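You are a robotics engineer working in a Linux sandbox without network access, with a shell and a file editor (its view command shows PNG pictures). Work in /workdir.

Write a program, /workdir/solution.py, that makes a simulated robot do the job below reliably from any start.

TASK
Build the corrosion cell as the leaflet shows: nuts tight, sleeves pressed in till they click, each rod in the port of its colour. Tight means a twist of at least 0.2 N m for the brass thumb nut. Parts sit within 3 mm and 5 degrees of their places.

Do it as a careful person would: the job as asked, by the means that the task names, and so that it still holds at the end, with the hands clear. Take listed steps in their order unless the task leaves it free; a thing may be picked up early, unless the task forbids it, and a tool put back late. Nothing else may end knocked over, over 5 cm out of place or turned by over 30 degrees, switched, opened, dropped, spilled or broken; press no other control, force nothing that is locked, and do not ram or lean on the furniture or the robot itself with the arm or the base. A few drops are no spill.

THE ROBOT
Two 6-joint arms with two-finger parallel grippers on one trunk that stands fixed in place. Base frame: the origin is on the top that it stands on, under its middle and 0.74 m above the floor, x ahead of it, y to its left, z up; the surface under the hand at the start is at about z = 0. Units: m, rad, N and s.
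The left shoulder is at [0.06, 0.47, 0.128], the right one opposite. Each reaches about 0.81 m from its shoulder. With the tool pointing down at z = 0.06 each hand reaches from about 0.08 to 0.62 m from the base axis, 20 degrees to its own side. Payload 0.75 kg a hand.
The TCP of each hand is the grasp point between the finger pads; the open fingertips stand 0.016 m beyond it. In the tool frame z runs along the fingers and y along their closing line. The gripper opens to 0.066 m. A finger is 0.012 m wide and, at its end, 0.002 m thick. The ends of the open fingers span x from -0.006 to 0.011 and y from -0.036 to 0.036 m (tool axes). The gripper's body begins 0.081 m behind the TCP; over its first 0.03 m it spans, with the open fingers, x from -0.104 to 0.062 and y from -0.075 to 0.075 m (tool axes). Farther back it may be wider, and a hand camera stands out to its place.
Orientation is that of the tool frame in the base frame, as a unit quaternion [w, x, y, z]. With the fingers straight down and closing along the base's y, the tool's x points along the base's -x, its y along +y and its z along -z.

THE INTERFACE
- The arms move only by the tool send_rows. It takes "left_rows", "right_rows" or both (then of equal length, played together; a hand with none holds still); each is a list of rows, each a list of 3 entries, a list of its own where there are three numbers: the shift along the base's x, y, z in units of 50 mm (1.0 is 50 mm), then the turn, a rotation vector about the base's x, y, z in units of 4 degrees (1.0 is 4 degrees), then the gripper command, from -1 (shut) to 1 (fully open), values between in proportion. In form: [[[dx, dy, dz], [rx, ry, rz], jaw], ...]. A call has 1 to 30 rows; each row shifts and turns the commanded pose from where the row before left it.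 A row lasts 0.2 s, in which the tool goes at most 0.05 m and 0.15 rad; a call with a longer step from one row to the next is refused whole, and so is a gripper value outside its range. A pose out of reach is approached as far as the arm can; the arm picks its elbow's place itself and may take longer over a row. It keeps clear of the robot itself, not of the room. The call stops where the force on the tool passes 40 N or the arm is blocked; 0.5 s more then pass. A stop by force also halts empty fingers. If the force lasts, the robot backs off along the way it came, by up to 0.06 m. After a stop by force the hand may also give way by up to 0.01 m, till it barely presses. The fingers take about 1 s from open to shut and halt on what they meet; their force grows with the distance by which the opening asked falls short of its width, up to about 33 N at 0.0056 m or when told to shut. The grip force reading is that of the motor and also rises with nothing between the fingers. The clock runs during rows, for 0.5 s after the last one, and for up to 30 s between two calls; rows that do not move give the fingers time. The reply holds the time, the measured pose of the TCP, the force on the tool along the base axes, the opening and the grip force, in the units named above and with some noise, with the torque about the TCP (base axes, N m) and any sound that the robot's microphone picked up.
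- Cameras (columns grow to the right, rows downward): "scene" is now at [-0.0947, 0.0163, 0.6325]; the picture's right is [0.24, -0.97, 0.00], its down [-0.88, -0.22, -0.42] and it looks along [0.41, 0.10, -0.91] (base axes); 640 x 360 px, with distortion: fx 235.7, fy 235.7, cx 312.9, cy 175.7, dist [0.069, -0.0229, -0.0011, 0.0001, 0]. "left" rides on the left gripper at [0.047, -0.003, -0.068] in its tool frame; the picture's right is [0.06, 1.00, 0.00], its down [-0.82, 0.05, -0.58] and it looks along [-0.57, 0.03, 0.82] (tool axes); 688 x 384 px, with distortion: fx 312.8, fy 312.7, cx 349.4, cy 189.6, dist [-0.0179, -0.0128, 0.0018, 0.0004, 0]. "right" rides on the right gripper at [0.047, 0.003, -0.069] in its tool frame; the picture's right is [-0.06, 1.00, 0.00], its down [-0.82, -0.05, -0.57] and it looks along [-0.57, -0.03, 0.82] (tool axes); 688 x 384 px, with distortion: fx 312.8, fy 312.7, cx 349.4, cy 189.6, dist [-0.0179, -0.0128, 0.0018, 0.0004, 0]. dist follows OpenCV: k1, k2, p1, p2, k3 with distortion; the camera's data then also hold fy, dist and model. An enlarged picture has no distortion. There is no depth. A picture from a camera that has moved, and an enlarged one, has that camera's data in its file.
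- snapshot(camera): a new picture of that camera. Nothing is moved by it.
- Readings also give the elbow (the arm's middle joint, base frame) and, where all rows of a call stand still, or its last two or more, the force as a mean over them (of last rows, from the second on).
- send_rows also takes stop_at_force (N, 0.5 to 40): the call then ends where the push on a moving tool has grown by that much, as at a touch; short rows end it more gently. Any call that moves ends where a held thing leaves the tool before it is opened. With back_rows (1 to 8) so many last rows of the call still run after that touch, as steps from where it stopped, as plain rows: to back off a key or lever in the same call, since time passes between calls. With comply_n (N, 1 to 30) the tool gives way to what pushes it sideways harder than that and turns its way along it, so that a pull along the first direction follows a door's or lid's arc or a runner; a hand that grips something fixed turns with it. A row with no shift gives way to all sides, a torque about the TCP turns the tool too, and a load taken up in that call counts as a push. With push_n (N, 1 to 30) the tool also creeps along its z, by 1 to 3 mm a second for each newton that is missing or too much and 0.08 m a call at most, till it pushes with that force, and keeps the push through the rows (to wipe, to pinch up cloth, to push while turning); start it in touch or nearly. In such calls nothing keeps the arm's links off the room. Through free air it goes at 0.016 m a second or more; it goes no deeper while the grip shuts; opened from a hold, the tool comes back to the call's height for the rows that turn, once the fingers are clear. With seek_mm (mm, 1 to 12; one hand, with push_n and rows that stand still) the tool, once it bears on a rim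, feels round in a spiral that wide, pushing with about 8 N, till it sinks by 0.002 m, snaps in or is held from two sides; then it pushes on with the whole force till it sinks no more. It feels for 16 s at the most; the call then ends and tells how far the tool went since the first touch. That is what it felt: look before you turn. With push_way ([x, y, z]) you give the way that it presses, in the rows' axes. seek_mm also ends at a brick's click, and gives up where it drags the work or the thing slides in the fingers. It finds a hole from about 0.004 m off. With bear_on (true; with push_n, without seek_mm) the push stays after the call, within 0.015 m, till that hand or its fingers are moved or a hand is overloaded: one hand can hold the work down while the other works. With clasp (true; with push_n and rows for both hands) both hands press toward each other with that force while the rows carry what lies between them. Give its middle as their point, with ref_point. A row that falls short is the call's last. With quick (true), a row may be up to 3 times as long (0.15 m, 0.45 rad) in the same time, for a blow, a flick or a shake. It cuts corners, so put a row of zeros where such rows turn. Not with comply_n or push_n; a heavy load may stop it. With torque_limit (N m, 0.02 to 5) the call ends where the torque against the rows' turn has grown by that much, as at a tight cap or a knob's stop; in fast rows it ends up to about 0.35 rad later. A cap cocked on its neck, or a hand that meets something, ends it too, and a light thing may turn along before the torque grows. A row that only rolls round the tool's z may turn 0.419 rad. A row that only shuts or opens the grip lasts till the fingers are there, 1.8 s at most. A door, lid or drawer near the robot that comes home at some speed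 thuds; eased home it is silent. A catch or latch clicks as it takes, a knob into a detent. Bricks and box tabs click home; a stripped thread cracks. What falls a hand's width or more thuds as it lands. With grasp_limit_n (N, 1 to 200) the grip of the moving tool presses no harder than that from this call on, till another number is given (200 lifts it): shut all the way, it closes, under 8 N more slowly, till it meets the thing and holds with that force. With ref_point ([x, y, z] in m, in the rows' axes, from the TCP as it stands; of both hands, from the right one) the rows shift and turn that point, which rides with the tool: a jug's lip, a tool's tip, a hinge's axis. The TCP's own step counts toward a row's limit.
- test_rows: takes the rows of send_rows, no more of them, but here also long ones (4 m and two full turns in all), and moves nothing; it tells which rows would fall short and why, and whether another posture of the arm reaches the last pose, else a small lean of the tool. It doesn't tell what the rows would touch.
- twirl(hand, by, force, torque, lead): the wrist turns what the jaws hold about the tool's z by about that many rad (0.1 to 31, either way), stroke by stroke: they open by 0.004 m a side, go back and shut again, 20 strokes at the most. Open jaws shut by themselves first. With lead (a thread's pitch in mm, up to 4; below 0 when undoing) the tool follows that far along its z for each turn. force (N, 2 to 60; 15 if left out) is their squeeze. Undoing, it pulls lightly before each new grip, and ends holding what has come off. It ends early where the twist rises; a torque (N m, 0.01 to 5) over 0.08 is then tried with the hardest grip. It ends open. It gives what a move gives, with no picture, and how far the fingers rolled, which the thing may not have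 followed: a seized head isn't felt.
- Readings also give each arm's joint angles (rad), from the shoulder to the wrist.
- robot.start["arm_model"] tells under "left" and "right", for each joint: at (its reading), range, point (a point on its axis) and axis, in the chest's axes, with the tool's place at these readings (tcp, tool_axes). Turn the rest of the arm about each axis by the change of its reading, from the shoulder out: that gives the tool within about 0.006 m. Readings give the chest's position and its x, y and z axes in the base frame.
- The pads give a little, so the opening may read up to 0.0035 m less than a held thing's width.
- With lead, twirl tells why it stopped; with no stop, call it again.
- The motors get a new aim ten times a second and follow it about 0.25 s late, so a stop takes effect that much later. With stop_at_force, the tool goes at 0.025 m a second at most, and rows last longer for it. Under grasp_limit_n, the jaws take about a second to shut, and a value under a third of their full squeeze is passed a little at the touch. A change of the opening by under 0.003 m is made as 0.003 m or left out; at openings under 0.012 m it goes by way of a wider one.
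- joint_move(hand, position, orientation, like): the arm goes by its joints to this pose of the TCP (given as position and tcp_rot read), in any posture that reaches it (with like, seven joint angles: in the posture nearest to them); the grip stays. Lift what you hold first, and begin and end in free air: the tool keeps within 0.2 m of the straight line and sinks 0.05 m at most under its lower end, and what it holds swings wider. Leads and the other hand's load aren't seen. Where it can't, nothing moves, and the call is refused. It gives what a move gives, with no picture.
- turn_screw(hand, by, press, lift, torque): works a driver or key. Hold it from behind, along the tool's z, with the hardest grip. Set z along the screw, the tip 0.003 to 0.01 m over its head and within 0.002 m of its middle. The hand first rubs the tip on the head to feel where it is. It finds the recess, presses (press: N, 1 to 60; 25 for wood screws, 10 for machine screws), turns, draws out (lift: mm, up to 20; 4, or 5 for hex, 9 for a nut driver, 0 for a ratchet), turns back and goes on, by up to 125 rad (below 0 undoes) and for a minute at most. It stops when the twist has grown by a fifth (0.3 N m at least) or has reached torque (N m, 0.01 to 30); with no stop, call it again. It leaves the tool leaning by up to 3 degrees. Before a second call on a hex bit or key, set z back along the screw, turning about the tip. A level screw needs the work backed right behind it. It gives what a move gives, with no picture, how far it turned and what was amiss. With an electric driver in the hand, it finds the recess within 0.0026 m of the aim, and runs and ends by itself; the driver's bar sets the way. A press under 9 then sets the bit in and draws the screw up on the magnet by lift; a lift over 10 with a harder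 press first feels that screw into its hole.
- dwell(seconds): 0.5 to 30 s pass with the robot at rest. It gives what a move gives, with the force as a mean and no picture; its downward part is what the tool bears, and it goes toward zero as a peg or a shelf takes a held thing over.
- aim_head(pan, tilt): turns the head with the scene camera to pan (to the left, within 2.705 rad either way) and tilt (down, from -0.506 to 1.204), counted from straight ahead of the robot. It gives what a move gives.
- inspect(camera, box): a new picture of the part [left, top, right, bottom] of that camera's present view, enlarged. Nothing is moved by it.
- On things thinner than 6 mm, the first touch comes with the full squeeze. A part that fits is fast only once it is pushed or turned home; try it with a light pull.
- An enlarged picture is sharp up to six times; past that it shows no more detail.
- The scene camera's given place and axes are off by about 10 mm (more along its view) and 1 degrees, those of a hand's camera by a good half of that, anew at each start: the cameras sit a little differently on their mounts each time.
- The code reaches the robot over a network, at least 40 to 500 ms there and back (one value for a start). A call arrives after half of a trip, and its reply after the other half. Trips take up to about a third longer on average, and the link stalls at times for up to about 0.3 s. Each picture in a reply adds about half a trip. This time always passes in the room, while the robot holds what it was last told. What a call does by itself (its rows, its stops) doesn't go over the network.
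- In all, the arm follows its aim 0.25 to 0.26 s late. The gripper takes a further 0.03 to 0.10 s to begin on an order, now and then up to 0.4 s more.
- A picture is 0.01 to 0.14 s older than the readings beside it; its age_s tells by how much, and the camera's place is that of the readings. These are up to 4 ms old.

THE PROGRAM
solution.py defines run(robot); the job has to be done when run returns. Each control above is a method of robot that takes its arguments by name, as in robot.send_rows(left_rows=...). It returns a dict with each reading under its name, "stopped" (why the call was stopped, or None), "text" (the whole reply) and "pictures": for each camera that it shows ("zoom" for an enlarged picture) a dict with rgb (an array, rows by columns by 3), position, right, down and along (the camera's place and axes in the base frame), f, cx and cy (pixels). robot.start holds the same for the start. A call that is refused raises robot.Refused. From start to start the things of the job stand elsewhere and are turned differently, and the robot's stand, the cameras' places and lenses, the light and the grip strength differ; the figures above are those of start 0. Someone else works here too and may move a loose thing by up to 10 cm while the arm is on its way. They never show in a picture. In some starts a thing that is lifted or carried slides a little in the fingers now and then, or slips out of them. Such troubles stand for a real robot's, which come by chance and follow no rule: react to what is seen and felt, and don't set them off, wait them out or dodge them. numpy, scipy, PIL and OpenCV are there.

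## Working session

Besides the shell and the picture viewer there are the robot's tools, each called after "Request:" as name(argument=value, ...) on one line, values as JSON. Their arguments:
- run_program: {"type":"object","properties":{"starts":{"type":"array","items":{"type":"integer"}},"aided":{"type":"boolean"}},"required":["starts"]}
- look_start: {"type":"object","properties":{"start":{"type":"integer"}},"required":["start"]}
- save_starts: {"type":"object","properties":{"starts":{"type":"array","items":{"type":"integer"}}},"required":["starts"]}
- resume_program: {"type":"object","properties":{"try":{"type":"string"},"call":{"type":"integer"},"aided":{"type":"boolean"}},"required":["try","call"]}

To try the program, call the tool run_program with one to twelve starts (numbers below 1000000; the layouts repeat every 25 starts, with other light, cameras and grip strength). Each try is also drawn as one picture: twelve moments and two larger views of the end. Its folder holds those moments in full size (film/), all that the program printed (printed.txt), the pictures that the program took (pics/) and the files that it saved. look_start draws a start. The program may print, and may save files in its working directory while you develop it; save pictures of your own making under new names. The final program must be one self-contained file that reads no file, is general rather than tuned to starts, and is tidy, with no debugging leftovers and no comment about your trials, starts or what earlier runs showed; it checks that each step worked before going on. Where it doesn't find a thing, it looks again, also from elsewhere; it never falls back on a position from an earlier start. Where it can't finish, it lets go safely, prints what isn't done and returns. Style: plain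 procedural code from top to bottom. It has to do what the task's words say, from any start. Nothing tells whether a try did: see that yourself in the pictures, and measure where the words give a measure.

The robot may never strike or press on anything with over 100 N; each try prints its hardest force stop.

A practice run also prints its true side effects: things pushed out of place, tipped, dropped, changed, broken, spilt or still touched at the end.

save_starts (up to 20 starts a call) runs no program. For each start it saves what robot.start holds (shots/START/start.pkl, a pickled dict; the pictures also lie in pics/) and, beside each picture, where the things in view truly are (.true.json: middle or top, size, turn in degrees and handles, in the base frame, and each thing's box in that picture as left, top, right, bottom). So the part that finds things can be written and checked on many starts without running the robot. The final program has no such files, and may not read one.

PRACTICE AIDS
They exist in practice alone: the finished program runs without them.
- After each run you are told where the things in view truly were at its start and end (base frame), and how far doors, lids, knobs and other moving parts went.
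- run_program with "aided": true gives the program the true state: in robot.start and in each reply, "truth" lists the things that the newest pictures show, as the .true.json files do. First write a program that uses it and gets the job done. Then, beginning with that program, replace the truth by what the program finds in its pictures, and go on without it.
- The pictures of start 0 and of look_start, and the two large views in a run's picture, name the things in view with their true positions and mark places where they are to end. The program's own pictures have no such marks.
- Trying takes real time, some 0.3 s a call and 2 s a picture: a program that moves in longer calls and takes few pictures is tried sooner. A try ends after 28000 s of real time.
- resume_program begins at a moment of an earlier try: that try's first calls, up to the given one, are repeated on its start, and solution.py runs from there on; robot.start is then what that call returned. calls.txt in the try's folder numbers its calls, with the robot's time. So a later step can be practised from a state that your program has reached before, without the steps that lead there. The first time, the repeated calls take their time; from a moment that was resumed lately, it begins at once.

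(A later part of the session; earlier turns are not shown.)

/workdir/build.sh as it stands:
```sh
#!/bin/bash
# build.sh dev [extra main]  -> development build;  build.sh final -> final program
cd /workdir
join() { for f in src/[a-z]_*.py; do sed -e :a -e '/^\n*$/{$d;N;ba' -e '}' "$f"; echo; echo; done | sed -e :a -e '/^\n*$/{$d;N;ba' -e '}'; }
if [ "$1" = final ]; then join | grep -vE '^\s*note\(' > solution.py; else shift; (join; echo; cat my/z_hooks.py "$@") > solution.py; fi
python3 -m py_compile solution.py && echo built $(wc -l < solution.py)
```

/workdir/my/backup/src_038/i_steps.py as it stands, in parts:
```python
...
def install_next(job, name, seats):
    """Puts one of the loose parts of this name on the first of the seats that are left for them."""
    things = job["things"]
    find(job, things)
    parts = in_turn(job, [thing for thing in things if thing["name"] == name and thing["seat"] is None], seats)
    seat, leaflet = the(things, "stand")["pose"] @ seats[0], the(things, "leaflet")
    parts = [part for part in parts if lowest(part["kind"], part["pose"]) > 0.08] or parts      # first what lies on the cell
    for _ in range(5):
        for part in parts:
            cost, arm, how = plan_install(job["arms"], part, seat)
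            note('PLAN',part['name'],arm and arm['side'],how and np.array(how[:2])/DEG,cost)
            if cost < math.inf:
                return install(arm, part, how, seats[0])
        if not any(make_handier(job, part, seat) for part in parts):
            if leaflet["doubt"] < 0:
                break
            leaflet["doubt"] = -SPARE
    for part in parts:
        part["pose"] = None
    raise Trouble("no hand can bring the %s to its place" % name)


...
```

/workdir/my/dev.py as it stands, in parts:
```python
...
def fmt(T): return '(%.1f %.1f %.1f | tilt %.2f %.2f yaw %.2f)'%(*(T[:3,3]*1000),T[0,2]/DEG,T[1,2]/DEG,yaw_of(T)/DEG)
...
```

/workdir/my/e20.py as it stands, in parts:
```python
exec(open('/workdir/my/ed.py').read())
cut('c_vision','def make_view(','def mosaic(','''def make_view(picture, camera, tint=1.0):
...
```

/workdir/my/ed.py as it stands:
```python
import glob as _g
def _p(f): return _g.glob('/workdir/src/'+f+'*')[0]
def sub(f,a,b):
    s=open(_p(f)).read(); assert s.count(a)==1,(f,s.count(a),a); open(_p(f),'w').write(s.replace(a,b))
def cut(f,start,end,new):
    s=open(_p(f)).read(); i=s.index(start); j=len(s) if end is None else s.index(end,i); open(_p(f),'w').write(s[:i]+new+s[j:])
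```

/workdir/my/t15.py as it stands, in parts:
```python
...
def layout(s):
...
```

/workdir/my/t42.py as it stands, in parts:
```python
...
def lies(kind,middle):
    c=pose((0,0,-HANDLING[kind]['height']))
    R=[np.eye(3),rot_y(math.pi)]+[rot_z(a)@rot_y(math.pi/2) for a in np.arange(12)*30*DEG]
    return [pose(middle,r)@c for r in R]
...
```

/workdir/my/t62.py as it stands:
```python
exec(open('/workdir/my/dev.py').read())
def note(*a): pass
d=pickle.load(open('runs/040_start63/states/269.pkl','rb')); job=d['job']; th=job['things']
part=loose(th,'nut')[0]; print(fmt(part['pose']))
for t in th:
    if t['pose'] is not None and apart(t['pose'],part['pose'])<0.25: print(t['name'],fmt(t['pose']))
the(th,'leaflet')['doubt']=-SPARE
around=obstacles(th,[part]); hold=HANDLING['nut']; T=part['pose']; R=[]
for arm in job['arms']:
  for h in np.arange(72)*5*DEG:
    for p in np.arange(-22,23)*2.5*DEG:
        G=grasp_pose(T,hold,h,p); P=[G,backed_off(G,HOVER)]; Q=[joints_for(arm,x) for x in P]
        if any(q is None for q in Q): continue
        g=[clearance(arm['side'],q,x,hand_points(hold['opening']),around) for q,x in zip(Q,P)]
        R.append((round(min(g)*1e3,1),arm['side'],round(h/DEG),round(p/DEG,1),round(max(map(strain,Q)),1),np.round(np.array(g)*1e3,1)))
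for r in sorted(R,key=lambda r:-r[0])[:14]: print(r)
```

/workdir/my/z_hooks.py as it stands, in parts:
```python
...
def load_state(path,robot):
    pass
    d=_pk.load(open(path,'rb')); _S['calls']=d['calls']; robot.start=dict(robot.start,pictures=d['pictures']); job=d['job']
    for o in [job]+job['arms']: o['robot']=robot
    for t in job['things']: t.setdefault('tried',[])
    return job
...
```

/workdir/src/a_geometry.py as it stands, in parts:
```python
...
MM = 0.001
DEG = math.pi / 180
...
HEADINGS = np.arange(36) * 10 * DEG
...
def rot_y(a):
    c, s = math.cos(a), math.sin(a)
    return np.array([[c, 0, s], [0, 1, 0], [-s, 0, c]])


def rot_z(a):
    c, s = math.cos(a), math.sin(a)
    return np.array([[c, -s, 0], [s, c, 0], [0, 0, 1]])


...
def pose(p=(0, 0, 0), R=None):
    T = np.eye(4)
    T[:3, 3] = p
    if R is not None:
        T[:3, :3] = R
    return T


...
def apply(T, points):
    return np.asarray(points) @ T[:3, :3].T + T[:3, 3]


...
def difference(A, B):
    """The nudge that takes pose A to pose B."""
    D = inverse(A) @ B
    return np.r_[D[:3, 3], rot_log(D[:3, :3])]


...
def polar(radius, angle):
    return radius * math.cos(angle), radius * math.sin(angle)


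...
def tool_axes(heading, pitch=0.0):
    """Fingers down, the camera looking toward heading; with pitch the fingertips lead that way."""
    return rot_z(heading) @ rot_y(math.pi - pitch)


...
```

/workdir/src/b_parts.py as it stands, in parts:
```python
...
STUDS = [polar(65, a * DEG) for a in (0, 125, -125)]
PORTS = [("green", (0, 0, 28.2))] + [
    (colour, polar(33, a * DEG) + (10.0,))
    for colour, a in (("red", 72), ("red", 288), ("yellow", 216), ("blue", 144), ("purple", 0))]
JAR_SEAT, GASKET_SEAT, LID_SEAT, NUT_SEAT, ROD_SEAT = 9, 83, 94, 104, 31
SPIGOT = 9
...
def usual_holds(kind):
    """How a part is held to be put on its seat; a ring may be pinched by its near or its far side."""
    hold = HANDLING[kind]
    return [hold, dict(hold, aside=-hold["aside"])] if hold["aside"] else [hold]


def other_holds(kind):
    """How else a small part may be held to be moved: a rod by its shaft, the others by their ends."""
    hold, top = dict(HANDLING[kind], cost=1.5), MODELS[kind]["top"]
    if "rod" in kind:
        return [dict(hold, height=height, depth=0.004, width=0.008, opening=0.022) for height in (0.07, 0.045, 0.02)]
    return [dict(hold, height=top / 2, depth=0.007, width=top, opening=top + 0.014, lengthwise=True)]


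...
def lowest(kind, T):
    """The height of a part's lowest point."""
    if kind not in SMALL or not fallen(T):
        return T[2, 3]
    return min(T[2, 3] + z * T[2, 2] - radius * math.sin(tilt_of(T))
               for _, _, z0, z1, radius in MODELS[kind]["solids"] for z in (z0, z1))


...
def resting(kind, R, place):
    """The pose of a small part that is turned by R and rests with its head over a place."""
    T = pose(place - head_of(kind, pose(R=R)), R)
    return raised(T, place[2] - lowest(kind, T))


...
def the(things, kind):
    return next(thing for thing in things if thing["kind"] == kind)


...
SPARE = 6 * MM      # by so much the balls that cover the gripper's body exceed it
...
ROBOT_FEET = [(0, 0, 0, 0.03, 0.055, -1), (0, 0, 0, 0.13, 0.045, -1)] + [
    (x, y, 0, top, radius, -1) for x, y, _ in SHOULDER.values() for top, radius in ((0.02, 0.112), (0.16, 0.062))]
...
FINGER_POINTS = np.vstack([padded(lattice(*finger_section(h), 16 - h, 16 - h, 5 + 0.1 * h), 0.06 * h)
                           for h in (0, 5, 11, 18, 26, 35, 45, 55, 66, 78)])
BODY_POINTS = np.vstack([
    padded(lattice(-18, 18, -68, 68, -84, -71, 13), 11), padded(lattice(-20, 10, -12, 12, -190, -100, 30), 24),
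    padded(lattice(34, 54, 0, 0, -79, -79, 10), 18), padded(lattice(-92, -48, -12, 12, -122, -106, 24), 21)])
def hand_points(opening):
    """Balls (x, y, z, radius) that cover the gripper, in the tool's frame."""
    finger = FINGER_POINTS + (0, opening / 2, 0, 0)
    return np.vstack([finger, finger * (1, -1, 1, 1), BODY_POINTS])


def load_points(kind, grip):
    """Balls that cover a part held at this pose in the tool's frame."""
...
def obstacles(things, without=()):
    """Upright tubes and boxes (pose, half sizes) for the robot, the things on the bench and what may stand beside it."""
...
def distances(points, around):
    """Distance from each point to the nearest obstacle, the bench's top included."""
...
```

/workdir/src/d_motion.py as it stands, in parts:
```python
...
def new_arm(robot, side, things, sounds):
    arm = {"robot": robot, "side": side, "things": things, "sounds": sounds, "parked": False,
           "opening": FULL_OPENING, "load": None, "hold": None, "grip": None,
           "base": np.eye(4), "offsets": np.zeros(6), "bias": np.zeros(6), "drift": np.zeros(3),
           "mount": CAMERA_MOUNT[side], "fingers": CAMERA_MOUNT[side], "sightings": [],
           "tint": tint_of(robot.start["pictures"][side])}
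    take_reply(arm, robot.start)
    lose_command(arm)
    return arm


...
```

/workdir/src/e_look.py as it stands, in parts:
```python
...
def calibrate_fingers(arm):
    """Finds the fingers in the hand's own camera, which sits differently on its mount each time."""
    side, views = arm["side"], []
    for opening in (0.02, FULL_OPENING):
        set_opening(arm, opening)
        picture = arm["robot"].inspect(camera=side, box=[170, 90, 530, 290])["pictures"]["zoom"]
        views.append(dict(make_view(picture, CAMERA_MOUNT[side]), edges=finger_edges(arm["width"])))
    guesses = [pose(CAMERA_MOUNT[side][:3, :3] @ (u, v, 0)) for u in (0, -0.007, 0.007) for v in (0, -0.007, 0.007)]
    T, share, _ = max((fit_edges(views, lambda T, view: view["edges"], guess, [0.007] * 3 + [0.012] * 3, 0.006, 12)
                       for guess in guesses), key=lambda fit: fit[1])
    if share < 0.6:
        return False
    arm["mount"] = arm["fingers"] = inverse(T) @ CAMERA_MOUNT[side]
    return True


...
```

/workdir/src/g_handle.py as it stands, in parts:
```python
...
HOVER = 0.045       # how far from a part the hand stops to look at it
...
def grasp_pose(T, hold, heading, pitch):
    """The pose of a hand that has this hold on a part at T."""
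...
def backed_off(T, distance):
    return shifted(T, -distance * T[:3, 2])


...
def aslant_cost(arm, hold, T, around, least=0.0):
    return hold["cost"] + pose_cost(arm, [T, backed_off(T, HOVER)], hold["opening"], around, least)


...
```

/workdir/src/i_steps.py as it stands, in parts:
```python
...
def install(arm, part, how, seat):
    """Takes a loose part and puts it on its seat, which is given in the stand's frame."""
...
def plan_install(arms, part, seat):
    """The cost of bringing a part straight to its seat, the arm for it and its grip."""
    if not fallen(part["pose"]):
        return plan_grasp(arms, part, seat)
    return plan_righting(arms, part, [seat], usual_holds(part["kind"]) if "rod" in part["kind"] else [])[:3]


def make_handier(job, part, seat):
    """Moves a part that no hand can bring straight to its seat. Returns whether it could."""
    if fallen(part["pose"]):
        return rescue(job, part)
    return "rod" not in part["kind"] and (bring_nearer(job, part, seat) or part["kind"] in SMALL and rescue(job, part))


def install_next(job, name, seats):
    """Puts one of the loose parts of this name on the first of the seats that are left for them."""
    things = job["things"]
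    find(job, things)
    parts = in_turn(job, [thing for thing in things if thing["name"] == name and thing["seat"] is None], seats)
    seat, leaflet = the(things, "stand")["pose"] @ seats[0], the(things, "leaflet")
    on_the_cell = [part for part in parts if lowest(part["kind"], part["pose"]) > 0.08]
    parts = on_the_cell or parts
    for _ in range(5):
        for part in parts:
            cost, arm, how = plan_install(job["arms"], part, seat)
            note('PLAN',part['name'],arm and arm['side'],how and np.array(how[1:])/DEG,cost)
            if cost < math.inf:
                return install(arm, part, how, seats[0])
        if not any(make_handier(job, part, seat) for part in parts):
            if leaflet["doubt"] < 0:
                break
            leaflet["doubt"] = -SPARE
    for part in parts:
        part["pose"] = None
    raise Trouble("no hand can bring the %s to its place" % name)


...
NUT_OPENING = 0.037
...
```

View /workdir/my/a.png

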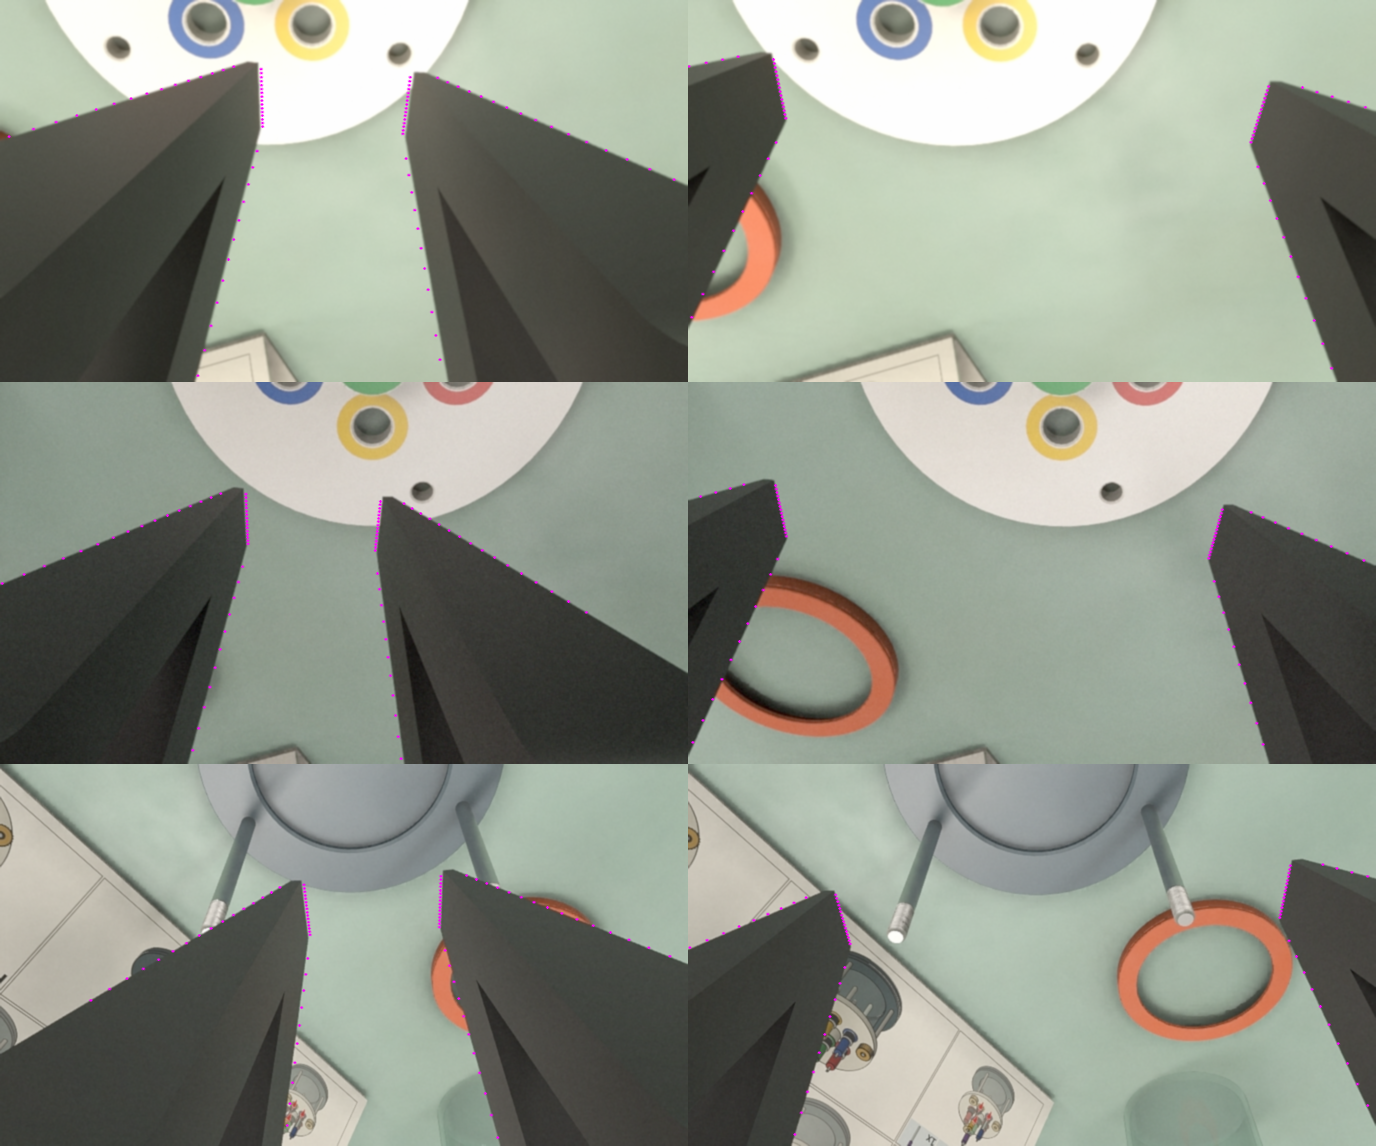

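```bash
cd /workdir && cat > my/e21.py <<'EOF'
exec(open('/workdir/my/ed.py').read())
sub('e_look','''    if share < 0.6:
        return False
    arm["mount"]''','''    note('fingers',side,'%.2f'%share,[v['edges'][0][16,1]*2e3 for v in views],difference(np.eye(4),T)*1e3)
    if share < 0.42:
        return False
    arm["mount"]''')
EOF
python3 my/e21.py; cat >> my/t62.py <<'EOF'
print()
for r in sorted(R,key=lambda r:-r[0])[:14]:
    arm=job['arms'][0 if r[1]=='right' else 1]; G=grasp_pose(T,hold,r[2]*DEG,r[3]*DEG); s=''
    for x in (G,backed_off(G,HOVER)):
        B=hand_points(hold['opening']); P=apply(x,B[:,:3]); res=[]
        for t in th:
            if t is part or t['pose'] is None: continue
            o=obstacles([t]); o=(np.vstack([o[0][len(ROBOT_FEET):],(9,9,0,0,0,0)]),o[1][4:]); dd=distances(P,o)-B[:,3]; i=dd.argmin(); res.append((round(dd[i]*1e3,1),t['name'],'finger' if i<2*len(FINGER_POINTS) else 'body'))
        s+=str(sorted(res)[:2])+' | '
    print(r[:4],s)
EOF
python3 my/t62.py
```

```text
(484.8 -8.9 12.4 | tilt -0.69 0.01 yaw -1.71)
leaflet (510.0 36.0 0.0 | tilt 0.00 0.00 yaw -2.00)
stand (334.8 -4.9 -0.9 | tilt 0.00 0.00 yaw -0.84)
jar (335.0 -4.6 8.1 | tilt 0.00 0.00 yaw 54.16)
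gasket (335.0 -4.6 82.1 | tilt 0.00 0.00 yaw -20.84)
lid (334.8 -4.9 93.1 | tilt 0.00 0.00 yaw -0.84)
nut (399.8 -5.8 110.6 | tilt 0.00 0.00 yaw 4.16)
nut (484.8 -8.9 12.4 | tilt -0.69 0.01 yaw -1.71)
nut (298.3 48.9 110.6 | tilt 0.00 0.00 yaw -75.84)
sleeve (313.0 -119.3 0.0 | tilt 0.00 0.00 yaw 0.00)
red rod (388.0 -146.1 6.0 | tilt 0.00 0.00 yaw 0.00)
yellow rod (394.4 -191.7 6.0 | tilt 0.00 0.00 yaw 0.00)
blue rod (400.8 -237.2 6.0 | tilt 0.00 0.00 yaw 0.00)
(np.float64(1.2), 'right', 25, np.float64(10.0), np.float64(3.7), array([1.2, 3.6]))
(np.float64(-0.2), 'right', 30, np.float64(10.0), np.float64(2.7), array([ 5.1, -0.2]))
(np.float64(-0.8), 'left', 325, np.float64(10.0), np.float64(9.3), array([ 5.1, -0.8]))
(np.float64(-1.1), 'right', 25, np.float64(12.5), np.float64(0.2), array([ 0.6, -1.1]))
(np.float64(-1.4), 'left', 335, np.float64(12.5), np.float64(2.2), array([-1.4,  1.6]))
(np.float64(-1.5), 'left', 330, np.float64(12.5), np.float64(1.3), array([ 2.1, -1.5]))
(np.float64(-1.6), 'left', 285, np.float64(52.5), np.float64(1.0), array([-1.6,  0.1]))
(np.float64(-1.8), 'left', 285, np.float64(50.0), np.float64(0.8), array([-1.8, -1.7]))
(np.float64(-2.2), 'right', 20, np.float64(10.0), np.float64(5.2), array([-2.2,  1. ]))
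(np.float64(-2.3), 'right', 20, np.float64(17.5), np.float64(0.0), array([ 0.1, -2.3]))
(np.float64(-2.4), 'right', 20, np.float64(15.0), np.float64(0.1), array([-1.7, -2.4]))
(np.float64(-2.4), 'right', 25, np.float64(17.5), np.float64(0.0), array([ 1.7, -2.4]))
(np.float64(-2.4), 'left', 335, np.float64(17.5), np.float64(0.0), array([ 0.7, -2.4]))
(np.float64(-2.5), 'right', 20, np.float64(12.5), np.float64(0.2), array([-2.5,  0.6]))

(np.float64(1.2), 'right', 25, np.float64(10.0)) [(np.float64(1.2), 'lid', 'body'), (np.float64(12.6), 'leaflet', 'finger')] | [(np.float64(3.6), 'nut', 'finger'), (np.float64(9.6), 'lid', 'finger')] | 
(np.float64(-0.2), 'right', 30, np.float64(10.0)) [(np.float64(5.3), 'lid', 'body'), (np.float64(11.1), 'leaflet', 'finger')] | [(np.float64(-0.2), 'nut', 'finger'), (np.float64(8.9), 'lid', 'finger')] | 
(np.float64(-0.8), 'left', 325, np.float64(10.0)) [(np.float64(5.2), 'lid', 'body'), (np.float64(10.8), 'leaflet', 'finger')] | [(np.float64(-0.8), 'nut', 'finger'), (np.float64(8.3), 'lid', 'finger')] | 
(np.float64(-1.1), 'right', 25, np.float64(12.5)) [(np.float64(0.6), 'lid', 'body'), (np.float64(11.8), 'nut', 'body')] | [(np.float64(-1.1), 'nut', 'finger'), (np.float64(6.3), 'lid', 'finger')] | 
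(np.float64(-1.4), 'left', 335, np.float64(12.5)) [(np.float64(-1.4), 'lid', 'body'), (np.float64(11.1), 'nut', 'body')] | [(np.float64(1.6), 'nut', 'finger'), (np.float64(6.0), 'lid', 'body')] | 
(np.float64(-1.5), 'left', 330, np.float64(12.5)) [(np.float64(2.1), 'lid', 'body'), (np.float64(12.0), 'nut', 'body')] | [(np.float64(-1.5), 'nut', 'finger'), (np.float64(5.9), 'lid', 'finger')] | 
(np.float64(-1.6), 'left', 285, np.float64(52.5)) [(np.float64(-1.6), 'leaflet', 'body'), (np.float64(0.9), 'lid', 'body')] | [(np.float64(0.1), 'lid', 'body'), (np.float64(21.3), 'leaflet', 'body')] | 
(np.float64(-1.8), 'left', 285, np.float64(50.0)) [(np.float64(-1.8), 'lid', 'body'), (np.float64(-0.4), 'leaflet', 'body')] | [(np.float64(-1.7), 'lid', 'body'), (np.float64(21.8), 'gasket', 'body')] | 
(np.float64(-2.2), 'right', 20, np.float64(10.0)) [(np.float64(-2.2), 'lid', 'body'), (np.float64(12.4), 'stand', 'body')] | [(np.float64(1.0), 'nut', 'body'), (np.float64(9.5), 'lid', 'body')] | 
(np.float64(-2.3), 'right', 20, np.float64(17.5)) [(np.float64(0.1), 'lid', 'body'), (np.float64(0.4), 'nut', 'body')] | [(np.float64(-2.3), 'nut', 'finger'), (np.float64(-1.7), 'lid', 'body')] | 
(np.float64(-2.4), 'right', 20, np.float64(15.0)) [(np.float64(-1.7), 'lid', 'body'), (np.float64(5.6), 'nut', 'body')] | [(np.float64(-2.4), 'nut', 'finger'), (np.float64(1.9), 'lid', 'body')] | 
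(np.float64(-2.4), 'right', 25, np.float64(17.5)) [(np.float64(1.7), 'lid', 'body'), (np.float64(2.3), 'nut', 'body')] | [(np.float64(-2.4), 'nut', 'finger'), (np.float64(-1.5), 'lid', 'body')] | 
(np.float64(-2.4), 'left', 335, np.float64(17.5)) [(np.float64(0.7), 'nut', 'body'), (np.float64(0.8), 'lid', 'body')] | [(np.float64(-2.4), 'nut', 'finger'), (np.float64(-1.7), 'lid', 'body')] | 
(np.float64(-2.5), 'right', 20, np.float64(12.5)) [(np.float64(-2.5), 'lid', 'body'), (np.float64(10.9), 'nut', 'body')] | [(np.float64(0.6), 'nut', 'body'), (np.float64(5.6), 'lid', 'body')] | 
```

```bash
cd /workdir && grep -n "hand_points\|SPARE\|\"doubt\"" src/*.py my/mock.py | cut -c1-170; cat my/ed.py; sed -n 1,60p my/mock.py
```

```text
src/b_parts.py:141:SPARE = 6 * MM      # by so much the balls that cover the gripper's body exceed it
src/b_parts.py:172:def hand_points(opening):
src/b_parts.py:193:        T, pad = thing["pose"], thing["doubt"]
src/d_motion.py:207:    balls = hand_points(max(arm["opening"], arm["width"]))
src/g_handle.py:125:    balls = hand_points(opening)
src/h_survey.py:184:        thing["doubt"], thing["pose"] = 0.0, thing["pose"] if thing["kind"] in KEYED else None
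src/i_steps.py:149:            if leaflet["doubt"] < 0:
src/i_steps.py:151:            leaflet["doubt"] = -SPARE
src/i_steps.py:251:    around, balls, span = obstacles(job["things"], [nut]), hand_points(NUT_OPENING), []
import glob as _g
def _p(f): return _g.glob('/workdir/src/'+f+'*')[0]
def sub(f,a,b):
    s=open(_p(f)).read(); assert s.count(a)==1,(f,s.count(a),a); open(_p(f),'w').write(s.replace(a,b))
def cut(f,start,end,new):
    s=open(_p(f)).read(); i=s.index(start); j=len(s) if end is None else s.index(end,i); open(_p(f),'w').write(s[:i]+new+s[j:])
# kinematic mock of the whole job: python3 my/mock.py seed layouts...
src=open('/workdir/my/t15.py').read(); exec(src[:src.index('for s in [int')])
import traceback,os
LOG=[]
def note(*a):
    if a[0] in('TROUBLE','route'): LOG.append(' '.join(map(str,a[:4])))
    if a[0]=='PLAN' and a[1]=='RESCUE': LOG.append('RESCUE(%.1f %s)'%(a[4],a[5] and a[5][0][0]+"%.0f h%.0f"%(a[5][2][1],a[5][1]*1e3)))
    elif a[0]=='PLAN' and (a[2] or not os.environ.get('FALL')): LOG.append('%s%s%.0f'%(a[1][0],(a[2] or 'X')[0].upper(),a[3][1] if a[2] else 0))
dbg=fmt=tru=checkpoint=trouble_picture=lambda *a,**k:''
class Refused(Exception): pass
rng=np.random.default_rng(int(sys.argv[1]))
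def play(arm,path,**o):
    cmds=[arm['command']]+[command_for(arm,q) for q in path]; rows_between(cmds,arm['opening']); arm['parked']=False
    arm['aim']=np.array(path[-1]); arm['q']=arm['aim'].copy(); arm['command']=cmds[-1]; arm['force']=np.zeros(3)
    tip=apply(hand_at(arm),TIP); near=min((t for t in arm['things'] if t['kind'] in HANDLING and t['pose'] is not None),key=lambda t:abs(apart(t['pose'],pose(tip))-HANDLING[t['kind']]['aside'])+abs(tip[2]-t['pose'][2,3]-HANDLING[t['kind']]['height']) if not fallen(t['pose']) else length(head_of(t['kind'],t['pose'])-tip)-0.005)
    arm['width']=arm['opening'] if arm['opening']>0 else arm["hold"]["width"]
    if arm['load'] is not None and arm['opening']==0: near=arm['load']
    if 'torque_limit' in o and nut_height(near)<=1e-6: return 'torque'
    s=arm['load'] or near
    if s['kind']=='sleeve' and not s.get('snapped') and tip[2]>0.05 and abs(tip[2]-(0.117 if apart(pose(tip),the(arm['things'],'stand')['pose'])>0.015 else 0.135)-(-0.012 if arm['load'] else 0))<0.003 and apart(pose(tip),the(arm['things'],'stand')['pose'])<0.045 and (not arm['load'] or rng.random()<0.3):
        s['snapped']=True; arm['sounds'].append('snap')
def regain_command(arm): arm['sure']=True
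def look(arm,points=None): pass
def see_load(arm): return 0.0
def measure(arm,part,radius): return part['pose']
def find(job,wanted):
    if any(t['pose'] is None for t in wanted): raise SystemError
def check_lie(arm,part): pass
_install_all=install_all
def install_all(job,name,places):
    th=job['things']; c=[t for t in th if t['name']==name]
    if os.environ.get('FALL') and c[0]['kind'] in SMALL and name not in('yellow rod','blue rod'):
        t=c[rng.integers(len(c))]; k=t['kind']; tilt=88 if 'rod' in k else rng.choice([90,180])
        for _ in range(500):
            T=resting(k,rot_z(rng.uniform(0,7))@rot_y(tilt*DEG),np.r_[t['pose'][:2,3]+polar(rng.uniform(0,0.12),rng.uniform(0,7)),0])
            if distances(load_points(k,T)[:,:3],obstacles(th,[t])).min()>0.002: t['pose']=T; break
        LOG.append('<%s %d at %.0f %.0f>'%(k,tilt,*T[:2,3]*1e3))
        saved=[(x,x['pose']) for x in c]; t1=time.time()
        try: _install_all(job,name,places)
        except SystemError:
            LOG.append('NOPLAN!!')
            for x,p in zip(c,places): x['seat']=pose(np.array(p)*MM); x['pose']=the(th,'stand')['pose']@x['seat']
        LOG.append('(%.0fs)'%(time.time()-t1))
    else: _install_all(job,name,places)
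_print=print
for s in [int(a) for a in sys.argv[2:]] or range(20):
    job=layout(s); th=job['things']; job['robot'].Refused=Refused; LOG.clear(); t0=time.time()
    if the(th,'stand')['pose'] is None: continue
    for t in [t for t in th if t['pose'] is None]:
        while t['pose'] is None:
            T=upright(rng.uniform(0.15,0.45),rng.uniform(-0.4,0.3))
            if 'rod' in t['kind']: t['pose']=the(th,'rack')['pose']@pose((0,min(RACK_SLOTS,key=lambda y:-min(apart(the(th,'rack')['pose']@pose((0,y,0)),r['pose']) for r in th if 'colour' in r and r['pose'] is not None)),0.006))
            elif distances(T[None,:3,3]+(0,0,0.01),obstacles(th))[0]>0.02+MODELS[t['kind']]['radius']: t['pose']=T
    if int(sys.argv[1]):
        movers=[t for t in th if t['kind'] in('jar','gasket','lid','nut','sleeve')]
        for t in [movers[i] for i in rng.permutation(len(movers))[:4]]:
            for _ in range(50):
                T=shifted(t['pose'],polar(rng.uniform(0.03,0.1),rng.uniform(0,7))+(0,))
                if distances(T[None,:3,3]+(0,0,0.01),obstacles(th,[t]))[0]>0.01+MODELS[t['kind']]['radius'] and T[0,3]>0.06: t['pose']=T; break
    print=lambda *a:None
```

```bash
cd /workdir && cat > my/e22.py <<'EOF'
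exec(open('/workdir/my/ed.py').read())
sub('b_parts','''def hand_points(opening):
    """Balls (x, y, z, radius) that cover the gripper, in the tool's frame."""
    finger = FINGER_POINTS + (0, opening / 2, 0, 0)
    return np.vstack([finger, finger * (1, -1, 1, 1), BODY_POINTS])''','''def hand_points(arm, opening):
    """Balls (x, y, z, radius) that cover the gripper, in the tool's frame."""
    finger = FINGER_POINTS + (0, opening / 2, 0, 0)
    return np.vstack([finger, finger * (1, -1, 1, 1), BODY_POINTS - (0, 0, 0, arm["slim"])])''')
sub('d_motion','hand_points(max(','hand_points(arm, max(')
sub('d_motion','''"hold": None, "grip": None,''','''"hold": None, "grip": None, "slim": 0.0,''')
sub('g_handle','hand_points(opening)','hand_points(arm, opening)')
sub('i_steps','hand_points(NUT_OPENING)','hand_points(arm, NUT_OPENING)')
sub('i_steps','''def install_next(job, name, seats):''','''def cut_margins(job, level):
    """Gives up some of the room that is kept round the leaflet and, at the second level, round the grippers."""
    the(job["things"], "leaflet")["doubt"] = -SPARE if level else 0.0
    for arm in job["arms"]:
        arm["slim"] = 0.7 * SPARE if level > 1 else 0.0


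def install_next(job, name, seats):''')
cut('i_steps','''    seat, leaflet = the(things, "stand")''','''    for part in parts:
        part["pose"] = None''','''    parts = [part for part in parts if lowest(part["kind"], part["pose"]) > 0.08] or parts
    seat = the(things, "stand")["pose"] @ seats[0]
    for level in range(3):
        cut_margins(job, level)
        for _ in range(3):
            for part in parts:
                cost, arm, how = plan_install(job["arms"], part, seat)
                note('PLAN',part['name'],arm and arm['side'],how and np.array(how[1:])/DEG,cost,level)
                if cost < math.inf:
                    return install(arm, part, how, seats[0])
            if not any(make_handier(job, part, seat) for part in parts):
                break
''')
EOF
python3 my/e22.py; sed -n '/^def install_next/,/^# ---/p' src/i_steps.py; sed -i "s/    for t in job\['things'\]: t.setdefault('tried',\[\])/&\n    for a in job['arms']: a.setdefault('slim',0.0); a.setdefault('tint',np.ones(3))\n    job.setdefault('tint',np.ones(3))/" my/z_hooks.py; ./build.sh dev; sed -n 1,40p my/t15.py | cut -c1-200; (time FALL=1 python3 my/mock.py 5 0 1 3 4 5 6) 2>&1 | cut -c1-420
```

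```text
def install_next(job, name, seats):
    """Puts one of the loose parts of this name on the first of the seats that are left for them."""
    things = job["things"]
    find(job, things)
    parts = in_turn(job, [thing for thing in things if thing["name"] == name and thing["seat"] is None], seats)
    parts = [part for part in parts if lowest(part["kind"], part["pose"]) > 0.08] or parts
    seat = the(things, "stand")["pose"] @ seats[0]
    for level in range(3):
        cut_margins(job, level)
        for _ in range(3):
            for part in parts:
                cost, arm, how = plan_install(job["arms"], part, seat)
                note('PLAN',part['name'],arm and arm['side'],how and np.array(how[1:])/DEG,cost,level)
                if cost < math.inf:
                    return install(arm, part, how, seats[0])
            if not any(make_handier(job, part, seat) for part in parts):
                break
    for part in parts:
        part["pose"] = None
    raise Trouble("no hand can bring the %s to its place" % name)


# ---------------------------------------------------------------- working on a part in the cell
built 2449
exec(open('/workdir/my/dev.py').read())
import json,time
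def note(*a): pass
class RB: pass
def layout(s):
    tr={}
    for f in glob.glob('/workdir/shots/%d/pics/*.true.json'%s):
        t=json.load(open(f)); t=t if isinstance(t,list) else t['things']
        for x in t: tr[(x['name'],round(x['centre'][0],2),round(x['centre'][1],2))]=x
    rb=RB(); rb.start=pickle.load(open('/workdir/shots/%d/start.pkl'%s,'rb')); job=new_job(rb); th=job['things']
    for t in th: t['doubt']=0
    for x in tr.values():
        w=x['name'].split(); name=w[0]+' rod' if w[-1] not in MODELS or w[-1]=='rod' else w[-1]
        c=[t for t in th if t['name']==name and t['pose'] is None]
        if c: c[0]['pose']=upright(*x['centre'][:2],x['foot_top_z'][0],(x['yaw']+90)*DEG)
    rods=np.array([t['pose'][:2,3] for t in th if 'colour' in t and t['pose'] is not None]); d=rods[rods[:,1].argmax()]-rods[rods[:,1].argmin()]
    the(th,'rack')['pose']=upright(*rods.mean(0),0,math.atan2(-d[0],d[1])); L=pickle.load(open('/workdir/my/leaflets.pkl','rb'))[s]; L[0,3]=max(L[0,3],0.45); the(th,'leaflet')['pose']=L
    return job
for s in [int(a) for a in sys.argv[1:]] or range(20):
    job=layout(s); th=job['things']; out=[]; t0=time.time(); st=the(th,'stand')
    if st['pose'] is None: print(s,'no stand'); continue
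    steps=[('jar',[(0,0,JAR_SEAT)]),('gasket',[(0,0,GASKET_SEAT)]),('lid',[(0,0,LID_SEAT)]),('nut',[(x,y,NUT_SEAT) for x,y in STUDS]),('sleeve',[(x,y,LID_SEAT+z-SPIGOT) for _,(x,y,z) in PORTS[::-1]])]
    for name,places in steps:
        seats=[pose(np.array(p)*MM) for p in places]; o=[]
        for i in range(len(seats)):
            parts=[t for t in th if t['name']==name and t['seat'] is None]; known=[t for t in parts if t['pose'] is not None]
            if known:
                part=in_turn(job,known,seats[i:i+len(known)])[0]; c,arm,how=plan_grasp(job['arms'],part,st['pose']@seats[i])
                o.append('XXX' if arm is None else '%s%.0f%s'%(arm['side'][0].upper(),how[1]/DEG,'(%.1f)'%c if c>3 else ''))
            else: part=parts[0]
            part['seat']=seats[i]; part['pose']=st['pose']@seats[i]
        if name=='nut':
            for n in [t for t in th if t['kind']=='nut']:
                try: a,h,p=upright_hand(job,n,0.04,on_nut,[0.]); o.append('t%s%.1f/%.2f'%(a['side'][0],p/DEG,joints_for(a,on_nut(n,h,p))[2]))
                except Trouble: o.append('tXXX')
        out.append(name[0]+':'+','.join(o))
    print(s,'%.0fs'%(time.time()-t0),*out,flush=True)
Still running in the background as job /tmp/bash_jobs.1000/997bb6de7b29 (pid 16224).
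```

```bash
tail -12 /tmp/bash_jobs.1000/997bb6de7b29/stdout; cat /tmp/bash_jobs.1000/997bb6de7b29/stderr
```

```text
        out.append(name[0]+':'+','.join(o))
    print(s,'%.0fs'%(time.time()-t0),*out,flush=True)
0 116s ok clicks 6 jL0 gL0 lL5 <nut 180 at 286 -245> nR0 nR0 RESCUE(inf None) RESCUE(3.0 r50 h11) RESCUE(2.0 l50 h11) nL-20 (28s) <sleeve 180 at 255 -440> sR0 sR0 sR0 sL-10 sR0 RESCUE(inf None) RESCUE(2.5 r50 h17) RESCUE(1.8 l-40 h17) sL5 (35s) <long rod 88 at 446 -187> RESCUE(inf None) RESCUE(inf None) RESCUE(inf None) TROUBLE no hand can bring the green rod to its place  NOPLAN!! (8s) <rod 88 at 410 -22> rR15 RESCU
1 122s ok clicks 6 jL0 gL0 lL0 <nut 90 at 297 -484> nR0 nR0 RESCUE(inf None) RESCUE(1.6 r-15 h11) RESCUE(2.4 r-40 h11) nR0 (22s) <sleeve 180 at 11 -267> sR5 sR10 sR0 sR0 sR0 RESCUE(inf None) RESCUE(2.6 r-40 h17) TROUBLE the right arm finds no clear way  RESCUE(1.8 l-40 h17) sL0 (42s) <long rod 88 at 420 -390> RESCUE(2.6 r45 h123) gL25 (6s) <rod 88 at 125 -220> rR15 RESCUE(1.9 r5 h106) rL25 (9s) yR15 bR15 route 0.022 
3 115s ok clicks 6 jL0 gL0 lL0 <nut 90 at 280 -182> nR0 nR-5 RESCUE(inf None) RESCUE(1.7 l30 h11) RESCUE(3.5 l45 h11) nL0 (22s) <sleeve 180 at 364 -96> sR0 sR0 sR0 sR-5 sR0 RESCUE(inf None) RESCUE(2.5 l50 h17) RESCUE(1.9 l50 h17) sL0 (36s) <long rod 88 at 441 -168> RESCUE(inf None) RESCUE(inf None) RESCUE(inf None) TROUBLE no hand can bring the green rod to its place  NOPLAN!! (4s) <rod 88 at 219 -108> rR15 RESCUE(2.
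4 111s ok clicks 6 jL0 gL0 lL0 <nut 90 at 355 -413> nR0 nR0 RESCUE(inf None) RESCUE(1.3 r0 h11) RESCUE(2.3 r-40 h11) nR0 (22s) <sleeve 180 at 185 -147> sR15 sL0 sR0 sL10 sR-20 RESCUE(inf None) RESCUE(3.2 r45 h17) RESCUE(1.7 l50 h17) sL0 (42s) <long rod 88 at 503 -315> RESCUE(2.1 r-5 h123) gR25 (6s) <rod 88 at 425 77> rR15 RESCUE(2.0 l25 h106) rR40 (11s) yR15 bR15 <rod 88 at 285 -302> pR-40 (2s)
5 110s ok clicks 6 jL0 gL0 lL0 <nut 180 at 482 -341> nR5 nR5 RESCUE(inf None) RESCUE(2.6 r-40 h11) RESCUE(2.1 l-40 h11) nL0 (29s) <sleeve 90 at 321 -66> sR0 sR0 sR0 sL0 sR0 RESCUE(inf None) RESCUE(1.8 r10 h17) RESCUE(1.8 l-40 h17) sL0 (33s) <long rod 88 at 464 -412> gR20 (1s) <rod 88 at 385 -62> rR15 RESCUE(4.0 l40 h20) rL25 (9s) yR15 bR15 <rod 88 at 295 -253> RESCUE(2.6 r-35 h106) pR-40 (6s)
6 102s ok clicks 6 jL0 gL0 lL0 <nut 90 at 405 -477> nR-5 nR10 RESCUE(3.8 r-40 h11) nL10 (18s) <sleeve 90 at 423 -275> sR0 sR-5 sR0 sR0 sL0 RESCUE(inf None) RESCUE(3.3 r-30 h11) RESCUE(1.8 r50 h17) sR0 (34s) <long rod 88 at 324 -387> gR-40 (2s) <rod 88 at 293 -241> rR15 route 0.022 0.0 (0, 2, [16, 80, 17, 13]) RESCUE(3.4 r10 h45) rR25 (11s) yR15 bR20 <rod 88 at 533 -357> RESCUE(1.9 r-5 h106) pR25 (7s)

real	11m21.168s
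user	11m11.800s
sys	0m0.366s
```

```bash
cd /workdir && cp -r src my/backup/src_041 && cat > my/t67.py <<'EOF'
# share of random lies of a rod (near the way from rack to cell) for which no plan is found
src=open('/workdir/my/t15.py').read(); exec(src[:src.index('for s in [int')])
rng=np.random.default_rng(3); OUT=[]
for s in [0,1,3,4,5,6,7,8,9,10,11,12,14,15,16,17,18,19]:
    job=layout(s); th=job['things']; st=the(th,'stand')
    if st['pose'] is None: continue
    for name,places in [('jar',[(0,0,JAR_SEAT)]),('gasket',[(0,0,GASKET_SEAT)]),('lid',[(0,0,LID_SEAT)]),('nut',[(x,y,NUT_SEAT) for x,y in STUDS]),('sleeve',[(x,y,LID_SEAT+z-SPIGOT) for _,(x,y,z) in PORTS])]:
        for t,p in zip([t for t in th if t['name']==name],places): t['seat']=pose(np.array(p)*MM); t['pose']=st['pose']@t['seat']
    rods=[t for t in th if 'colour' in t and t['pose'] is not None]
    for k in range(12):
        t=rods[rng.integers(len(rods))]; home=t['pose']; kind=t['kind']
        for _ in range(500):
            a=rng.uniform(0,1); p=home[:2,3]*(1-a)+st['pose'][:2,3]*a+polar(rng.uniform(0,0.12),rng.uniform(0,7))
            T=resting(kind,rot_z(rng.uniform(0,7))@rot_y(88*DEG),np.r_[p,0])
            if distances(load_points(kind,T)[:,:3],obstacles(th,[t])).min()>0.0: break
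        t['pose']=T; res=None
        for level in range(3):
            cut_margins(job,level); around=obstacles(th,[t]); along=abs(np.array([tool_axes(h)[:,1] for h in HEADINGS])@T[:3,2])
            hows=[(hold,h,p) for hold in usual_holds(kind)+other_holds(kind) for p in np.arange(-11,12)*5*DEG for h in HEADINGS[along<0.09]]
            if any(aslant_cost(arm,how[0],grasp_pose(T,*how),around)<math.inf for arm in job['arms'] for how in hows): res=level; break
        OUT.append((s,res,pickle.dumps([{k:v for k,v in x.items()} for x in th]),th.index(t) if 0 else [i for i,x in enumerate(th) if x is t][0])); t['pose']=home
        print(s,res,fmt(T),flush=True)
pickle.dump(OUT,open('my/lies.pkl','wb'))
import collections; print(collections.Counter(o[1] for o in OUT))
EOF
nohup python3 my/t67.py > my/t67.out 2>&1 &
sleep 20; cat my/t67.out
```

```text
0 0 (190.8 -328.6 4.8 | tilt 45.27 35.06 yaw 37.75)
0 0 (261.6 -23.5 4.2 | tilt 23.85 -52.06 yaw -65.38)
0 0 (301.2 -86.3 4.2 | tilt -32.56 -47.10 yaw -124.65)
0 0 (161.5 -188.7 4.2 | tilt 49.38 29.00 yaw 30.43)
0 0 (350.7 -342.4 4.8 | tilt -56.55 -8.99 yaw -170.97)
0 0 (425.1 -211.3 4.8 | tilt 6.88 56.85 yaw 83.10)
0 None (341.2 -332.4 4.8 | tilt 2.28 57.22 yaw 87.72)
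0 0 (298.5 -202.7 4.8 | tilt -20.00 53.65 yaw 110.44)
0 0 (276.5 -160.0 4.8 | tilt 17.40 54.55 yaw 72.31)
0 0 (56.3 -178.2 4.8 | tilt 56.49 9.37 yaw 9.42)
0 0 (257.3 -177.1 4.8 | tilt 41.75 -39.19 yaw -43.19)
0 0 (448.1 -129.5 4.8 | tilt -27.78 50.07 yaw 119.02)
1 2 (212.8 -269.2 4.8 | tilt 4.29 57.10 yaw 85.70)
1 0 (303.9 -32.9 4.8 | tilt 2.68 -57.20 yaw -87.32)
1 0 (306.6 -121.8 4.8 | tilt -49.70 -28.44 yaw -150.22)
1 0 (140.7 -247.3 4.8 | tilt 36.58 44.06 yaw 50.30)
1 0 (44.9 -168.3 4.8 | tilt 56.72 7.83 yaw 7.86)
1 0 (226.7 -248.1 4.8 | tilt -43.81 36.87 yaw 139.91)
1 0 (125.0 -164.2 4.8 | tilt 56.47 9.51 yaw 9.56)
1 0 (216.9 -89.4 4.8 | tilt 53.00 -21.68 yaw -22.25)
1 0 (372.1 -61.1 4.8 | tilt -57.20 2.56 yaw 177.44)
1 0 (199.4 -192.7 4.8 | tilt 29.51 49.07 yaw 58.98)
1 0 (116.0 -256.2 4.2 | tilt 55.10 15.57 yaw 15.78)
1 0 (85.4 -68.0 4.8 | tilt 40.07 -40.91 yaw -45.59)
3 0 (145.6 -102.0 4.8 | tilt 56.63 -8.45 yaw -8.49)
3 0 (203.7 -153.2 4.8 | tilt 40.63 -40.34 yaw -44.79)
3 0 (440.1 -141.1 4.8 | tilt -13.18 -55.72 yaw -103.31)
3 0 (266.3 -402.7 4.8 | tilt 24.41 51.80 yaw 64.77)
3 0 (256.1 -51.9 4.8 | tilt 47.03 -32.66 yaw -34.77)
3 0 (290.8 -334.5 4.8 | tilt -21.78 52.96 yaw 112.35)
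3 0 (233.3 -147.8 4.2 | tilt 9.65 -56.44 yaw -80.30)
3 0 (135.2 -209.7 4.8 | tilt 56.40 9.92 yaw 9.97)
3 0 (188.9 -95.4 4.8 | tilt 56.72 -7.86 yaw -7.89)
3 0 (204.9 -237.0 4.8 | tilt 13.54 55.64 yaw 76.32)
3 0 (327.4 111.4 4.8 | tilt -3.94 -57.13 yaw -93.95)
3 0 (239.8 -70.0 4.8 | tilt 43.11 -37.69 yaw -41.16)
4 0 (454.8 -46.1 4.2 | tilt -54.11 18.73 yaw 160.91)
4 None (304.6 -99.0 4.8 | tilt 22.40 -52.70 yaw -66.98)
4 None (316.4 -152.1 4.8 | tilt 22.54 -52.64 yaw -66.82)
4 0 (440.4 40.5 4.8 | tilt -47.24 -32.36 yaw -145.58)
4 0 (546.1 -413.3 4.8 | tilt -48.86 29.86 yaw 148.57)
4 0 (438.8 -212.6 4.8 | tilt -1.88 -57.23 yaw -91.88)
4 0 (124.8 -268.1 4.8 | tilt 47.64 31.77 yaw 33.70)
4 0 (157.3 -121.2 4.8 | tilt 57.24 1.60 yaw 1.60)
4 0 (132.0 -198.2 4.8 | tilt 47.13 32.53 yaw 34.61)
4 0 (428.4 -174.2 4.8 | tilt 10.92 -56.21 yaw -79.01)
4 None (227.6 -116.5 4.2 | tilt 55.72 -13.21 yaw -13.34)
4 0 (277.8 110.9 4.8 | tilt 28.34 -49.76 yaw -60.34)
5 0 (374.4 35.3 4.8 | tilt -56.32 -10.35 yaw -169.58)
5 0 (229.2 -50.1 4.8 | tilt -52.68 -22.45 yaw -156.92)
5 0 (243.6 -83.4 4.2 | tilt 45.53 -34.73 yaw -37.33)
5 0 (256.2 -29.0 4.8 | tilt -26.45 -50.79 yaw -117.51)
5 0 (111.5 -160.6 4.2 | tilt 37.90 42.92 yaw 48.56)
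5 0 (375.5 7.8 4.2 | tilt -53.75 -19.74 yaw -159.84)
5 0 (364.9 -141.8 4.2 | tilt -39.14 41.79 yaw 133.12)
5 0 (156.8 -179.5 4.2 | tilt 54.76 16.73 yaw 16.99)
5 0 (269.5 -43.8 4.8 | tilt 57.26 0.60 yaw 0.60)
5 0 (185.2 -277.2 4.8 | tilt 36.81 43.86 yaw 50.00)
5 0 (315.3 -103.1 4.8 | tilt -2.54 -57.20 yaw -92.54)
5 0 (210.0 -205.1 4.8 | tilt 24.66 51.68 yaw 64.49)
6 0 (233.3 -185.9 4.8 | tilt 56.87 6.72 yaw 6.74)
6 0 (309.4 -127.7 4.8 | tilt 44.47 36.07 yaw 39.04)
6 0 (231.6 -203.3 4.8 | tilt 56.36 -10.13 yaw -10.19)
6 0 (247.4 -262.3 4.8 | tilt 50.21 27.53 yaw 28.74)
6 0 (269.7 -216.0 4.8 | tilt 25.37 51.33 yaw 63.70)
6 0 (137.2 -30.8 4.8 | tilt 48.39 -30.61 yaw -32.31)
6 0 (243.0 -204.3 4.8 | tilt 52.12 23.71 yaw 24.46)
6 0 (206.1 -160.0 4.8 | tilt 56.42 9.78 yaw 9.83)
6 0 (217.0 -295.7 4.8 | tilt 48.22 30.88 yaw 32.64)
6 0 (154.4 -167.9 4.8 | tilt 45.20 35.15 yaw 37.87)
6 0 (253.7 -241.0 4.8 | tilt 42.84 37.99 yaw 41.57)
6 0 (452.0 -420.6 4.8 | tilt 2.77 57.19 yaw 87.23)
7 0 (379.0 -224.5 4.2 | tilt 0.55 57.26 yaw 89.45)
7 0 (314.3 -90.7 4.8 | tilt 30.79 -48.28 yaw -57.47)
7 0 (263.9 -127.3 4.8 | tilt 56.21 10.94 yaw 11.01)
7 0 (393.1 -124.0 4.2 | tilt 4.31 -57.10 yaw -85.68)
7 0 (150.7 -108.0 4.8 | tilt 51.59 24.84 yaw 25.71)
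7 None (436.6 -33.6 4.8 | tilt -47.59 -31.85 yaw -146.20)
7 0 (336.5 -98.6 4.8 | tilt 6.43 -56.90 yaw -83.56)
7 2 (429.4 -62.6 4.8 | tilt -11.45 -56.10 yaw -101.53)
7 0 (396.3 -131.1 4.8 | tilt 56.71 7.90 yaw 7.93)
7 0 (236.1 -98.1 4.8 | tilt 57.10 -4.35 yaw -4.36)
7 0 (384.8 -156.2 4.8 | tilt -20.41 -53.50 yaw -110.88)
7 0 (295.8 -122.9 4.2 | tilt 57.20 2.71 yaw 2.71)
8 0 (482.2 -100.8 4.8 | tilt -57.11 4.12 yaw 175.87)
8 0 (230.5 -419.0 4.8 | tilt 55.17 15.32 yaw 15.52)
8 0 (410.2 -118.5 4.8 | tilt -46.79 -33.01 yaw -144.80)
8 0 (216.5 -109.6 4.8 | tilt 57.26 -0.59 yaw -0.59)
8 0 (359.5 -26.1 4.8 | tilt 30.95 -48.17 yaw -57.28)
8 0 (89.9 49.6 4.8 | tilt 48.17 -30.95 yaw -32.72)
8 0 (213.3 -147.9 4.8 | tilt 54.43 17.77 yaw 18.08)
8 0 (329.6 -113.4 4.8 | tilt 54.94 16.15 yaw 16.38)
8 0 (185.2 -261.2 4.8 | tilt 54.45 17.71 yaw 18.02)
8 0 (256.1 -135.1 4.8 | tilt 57.01 -5.34 yaw -5.35)
8 0 (232.1 -404.8 4.8 | tilt 52.90 21.92 yaw 22.51)
8 0 (223.9 -318.5 4.2 | tilt 45.06 35.33 yaw 38.10)
```

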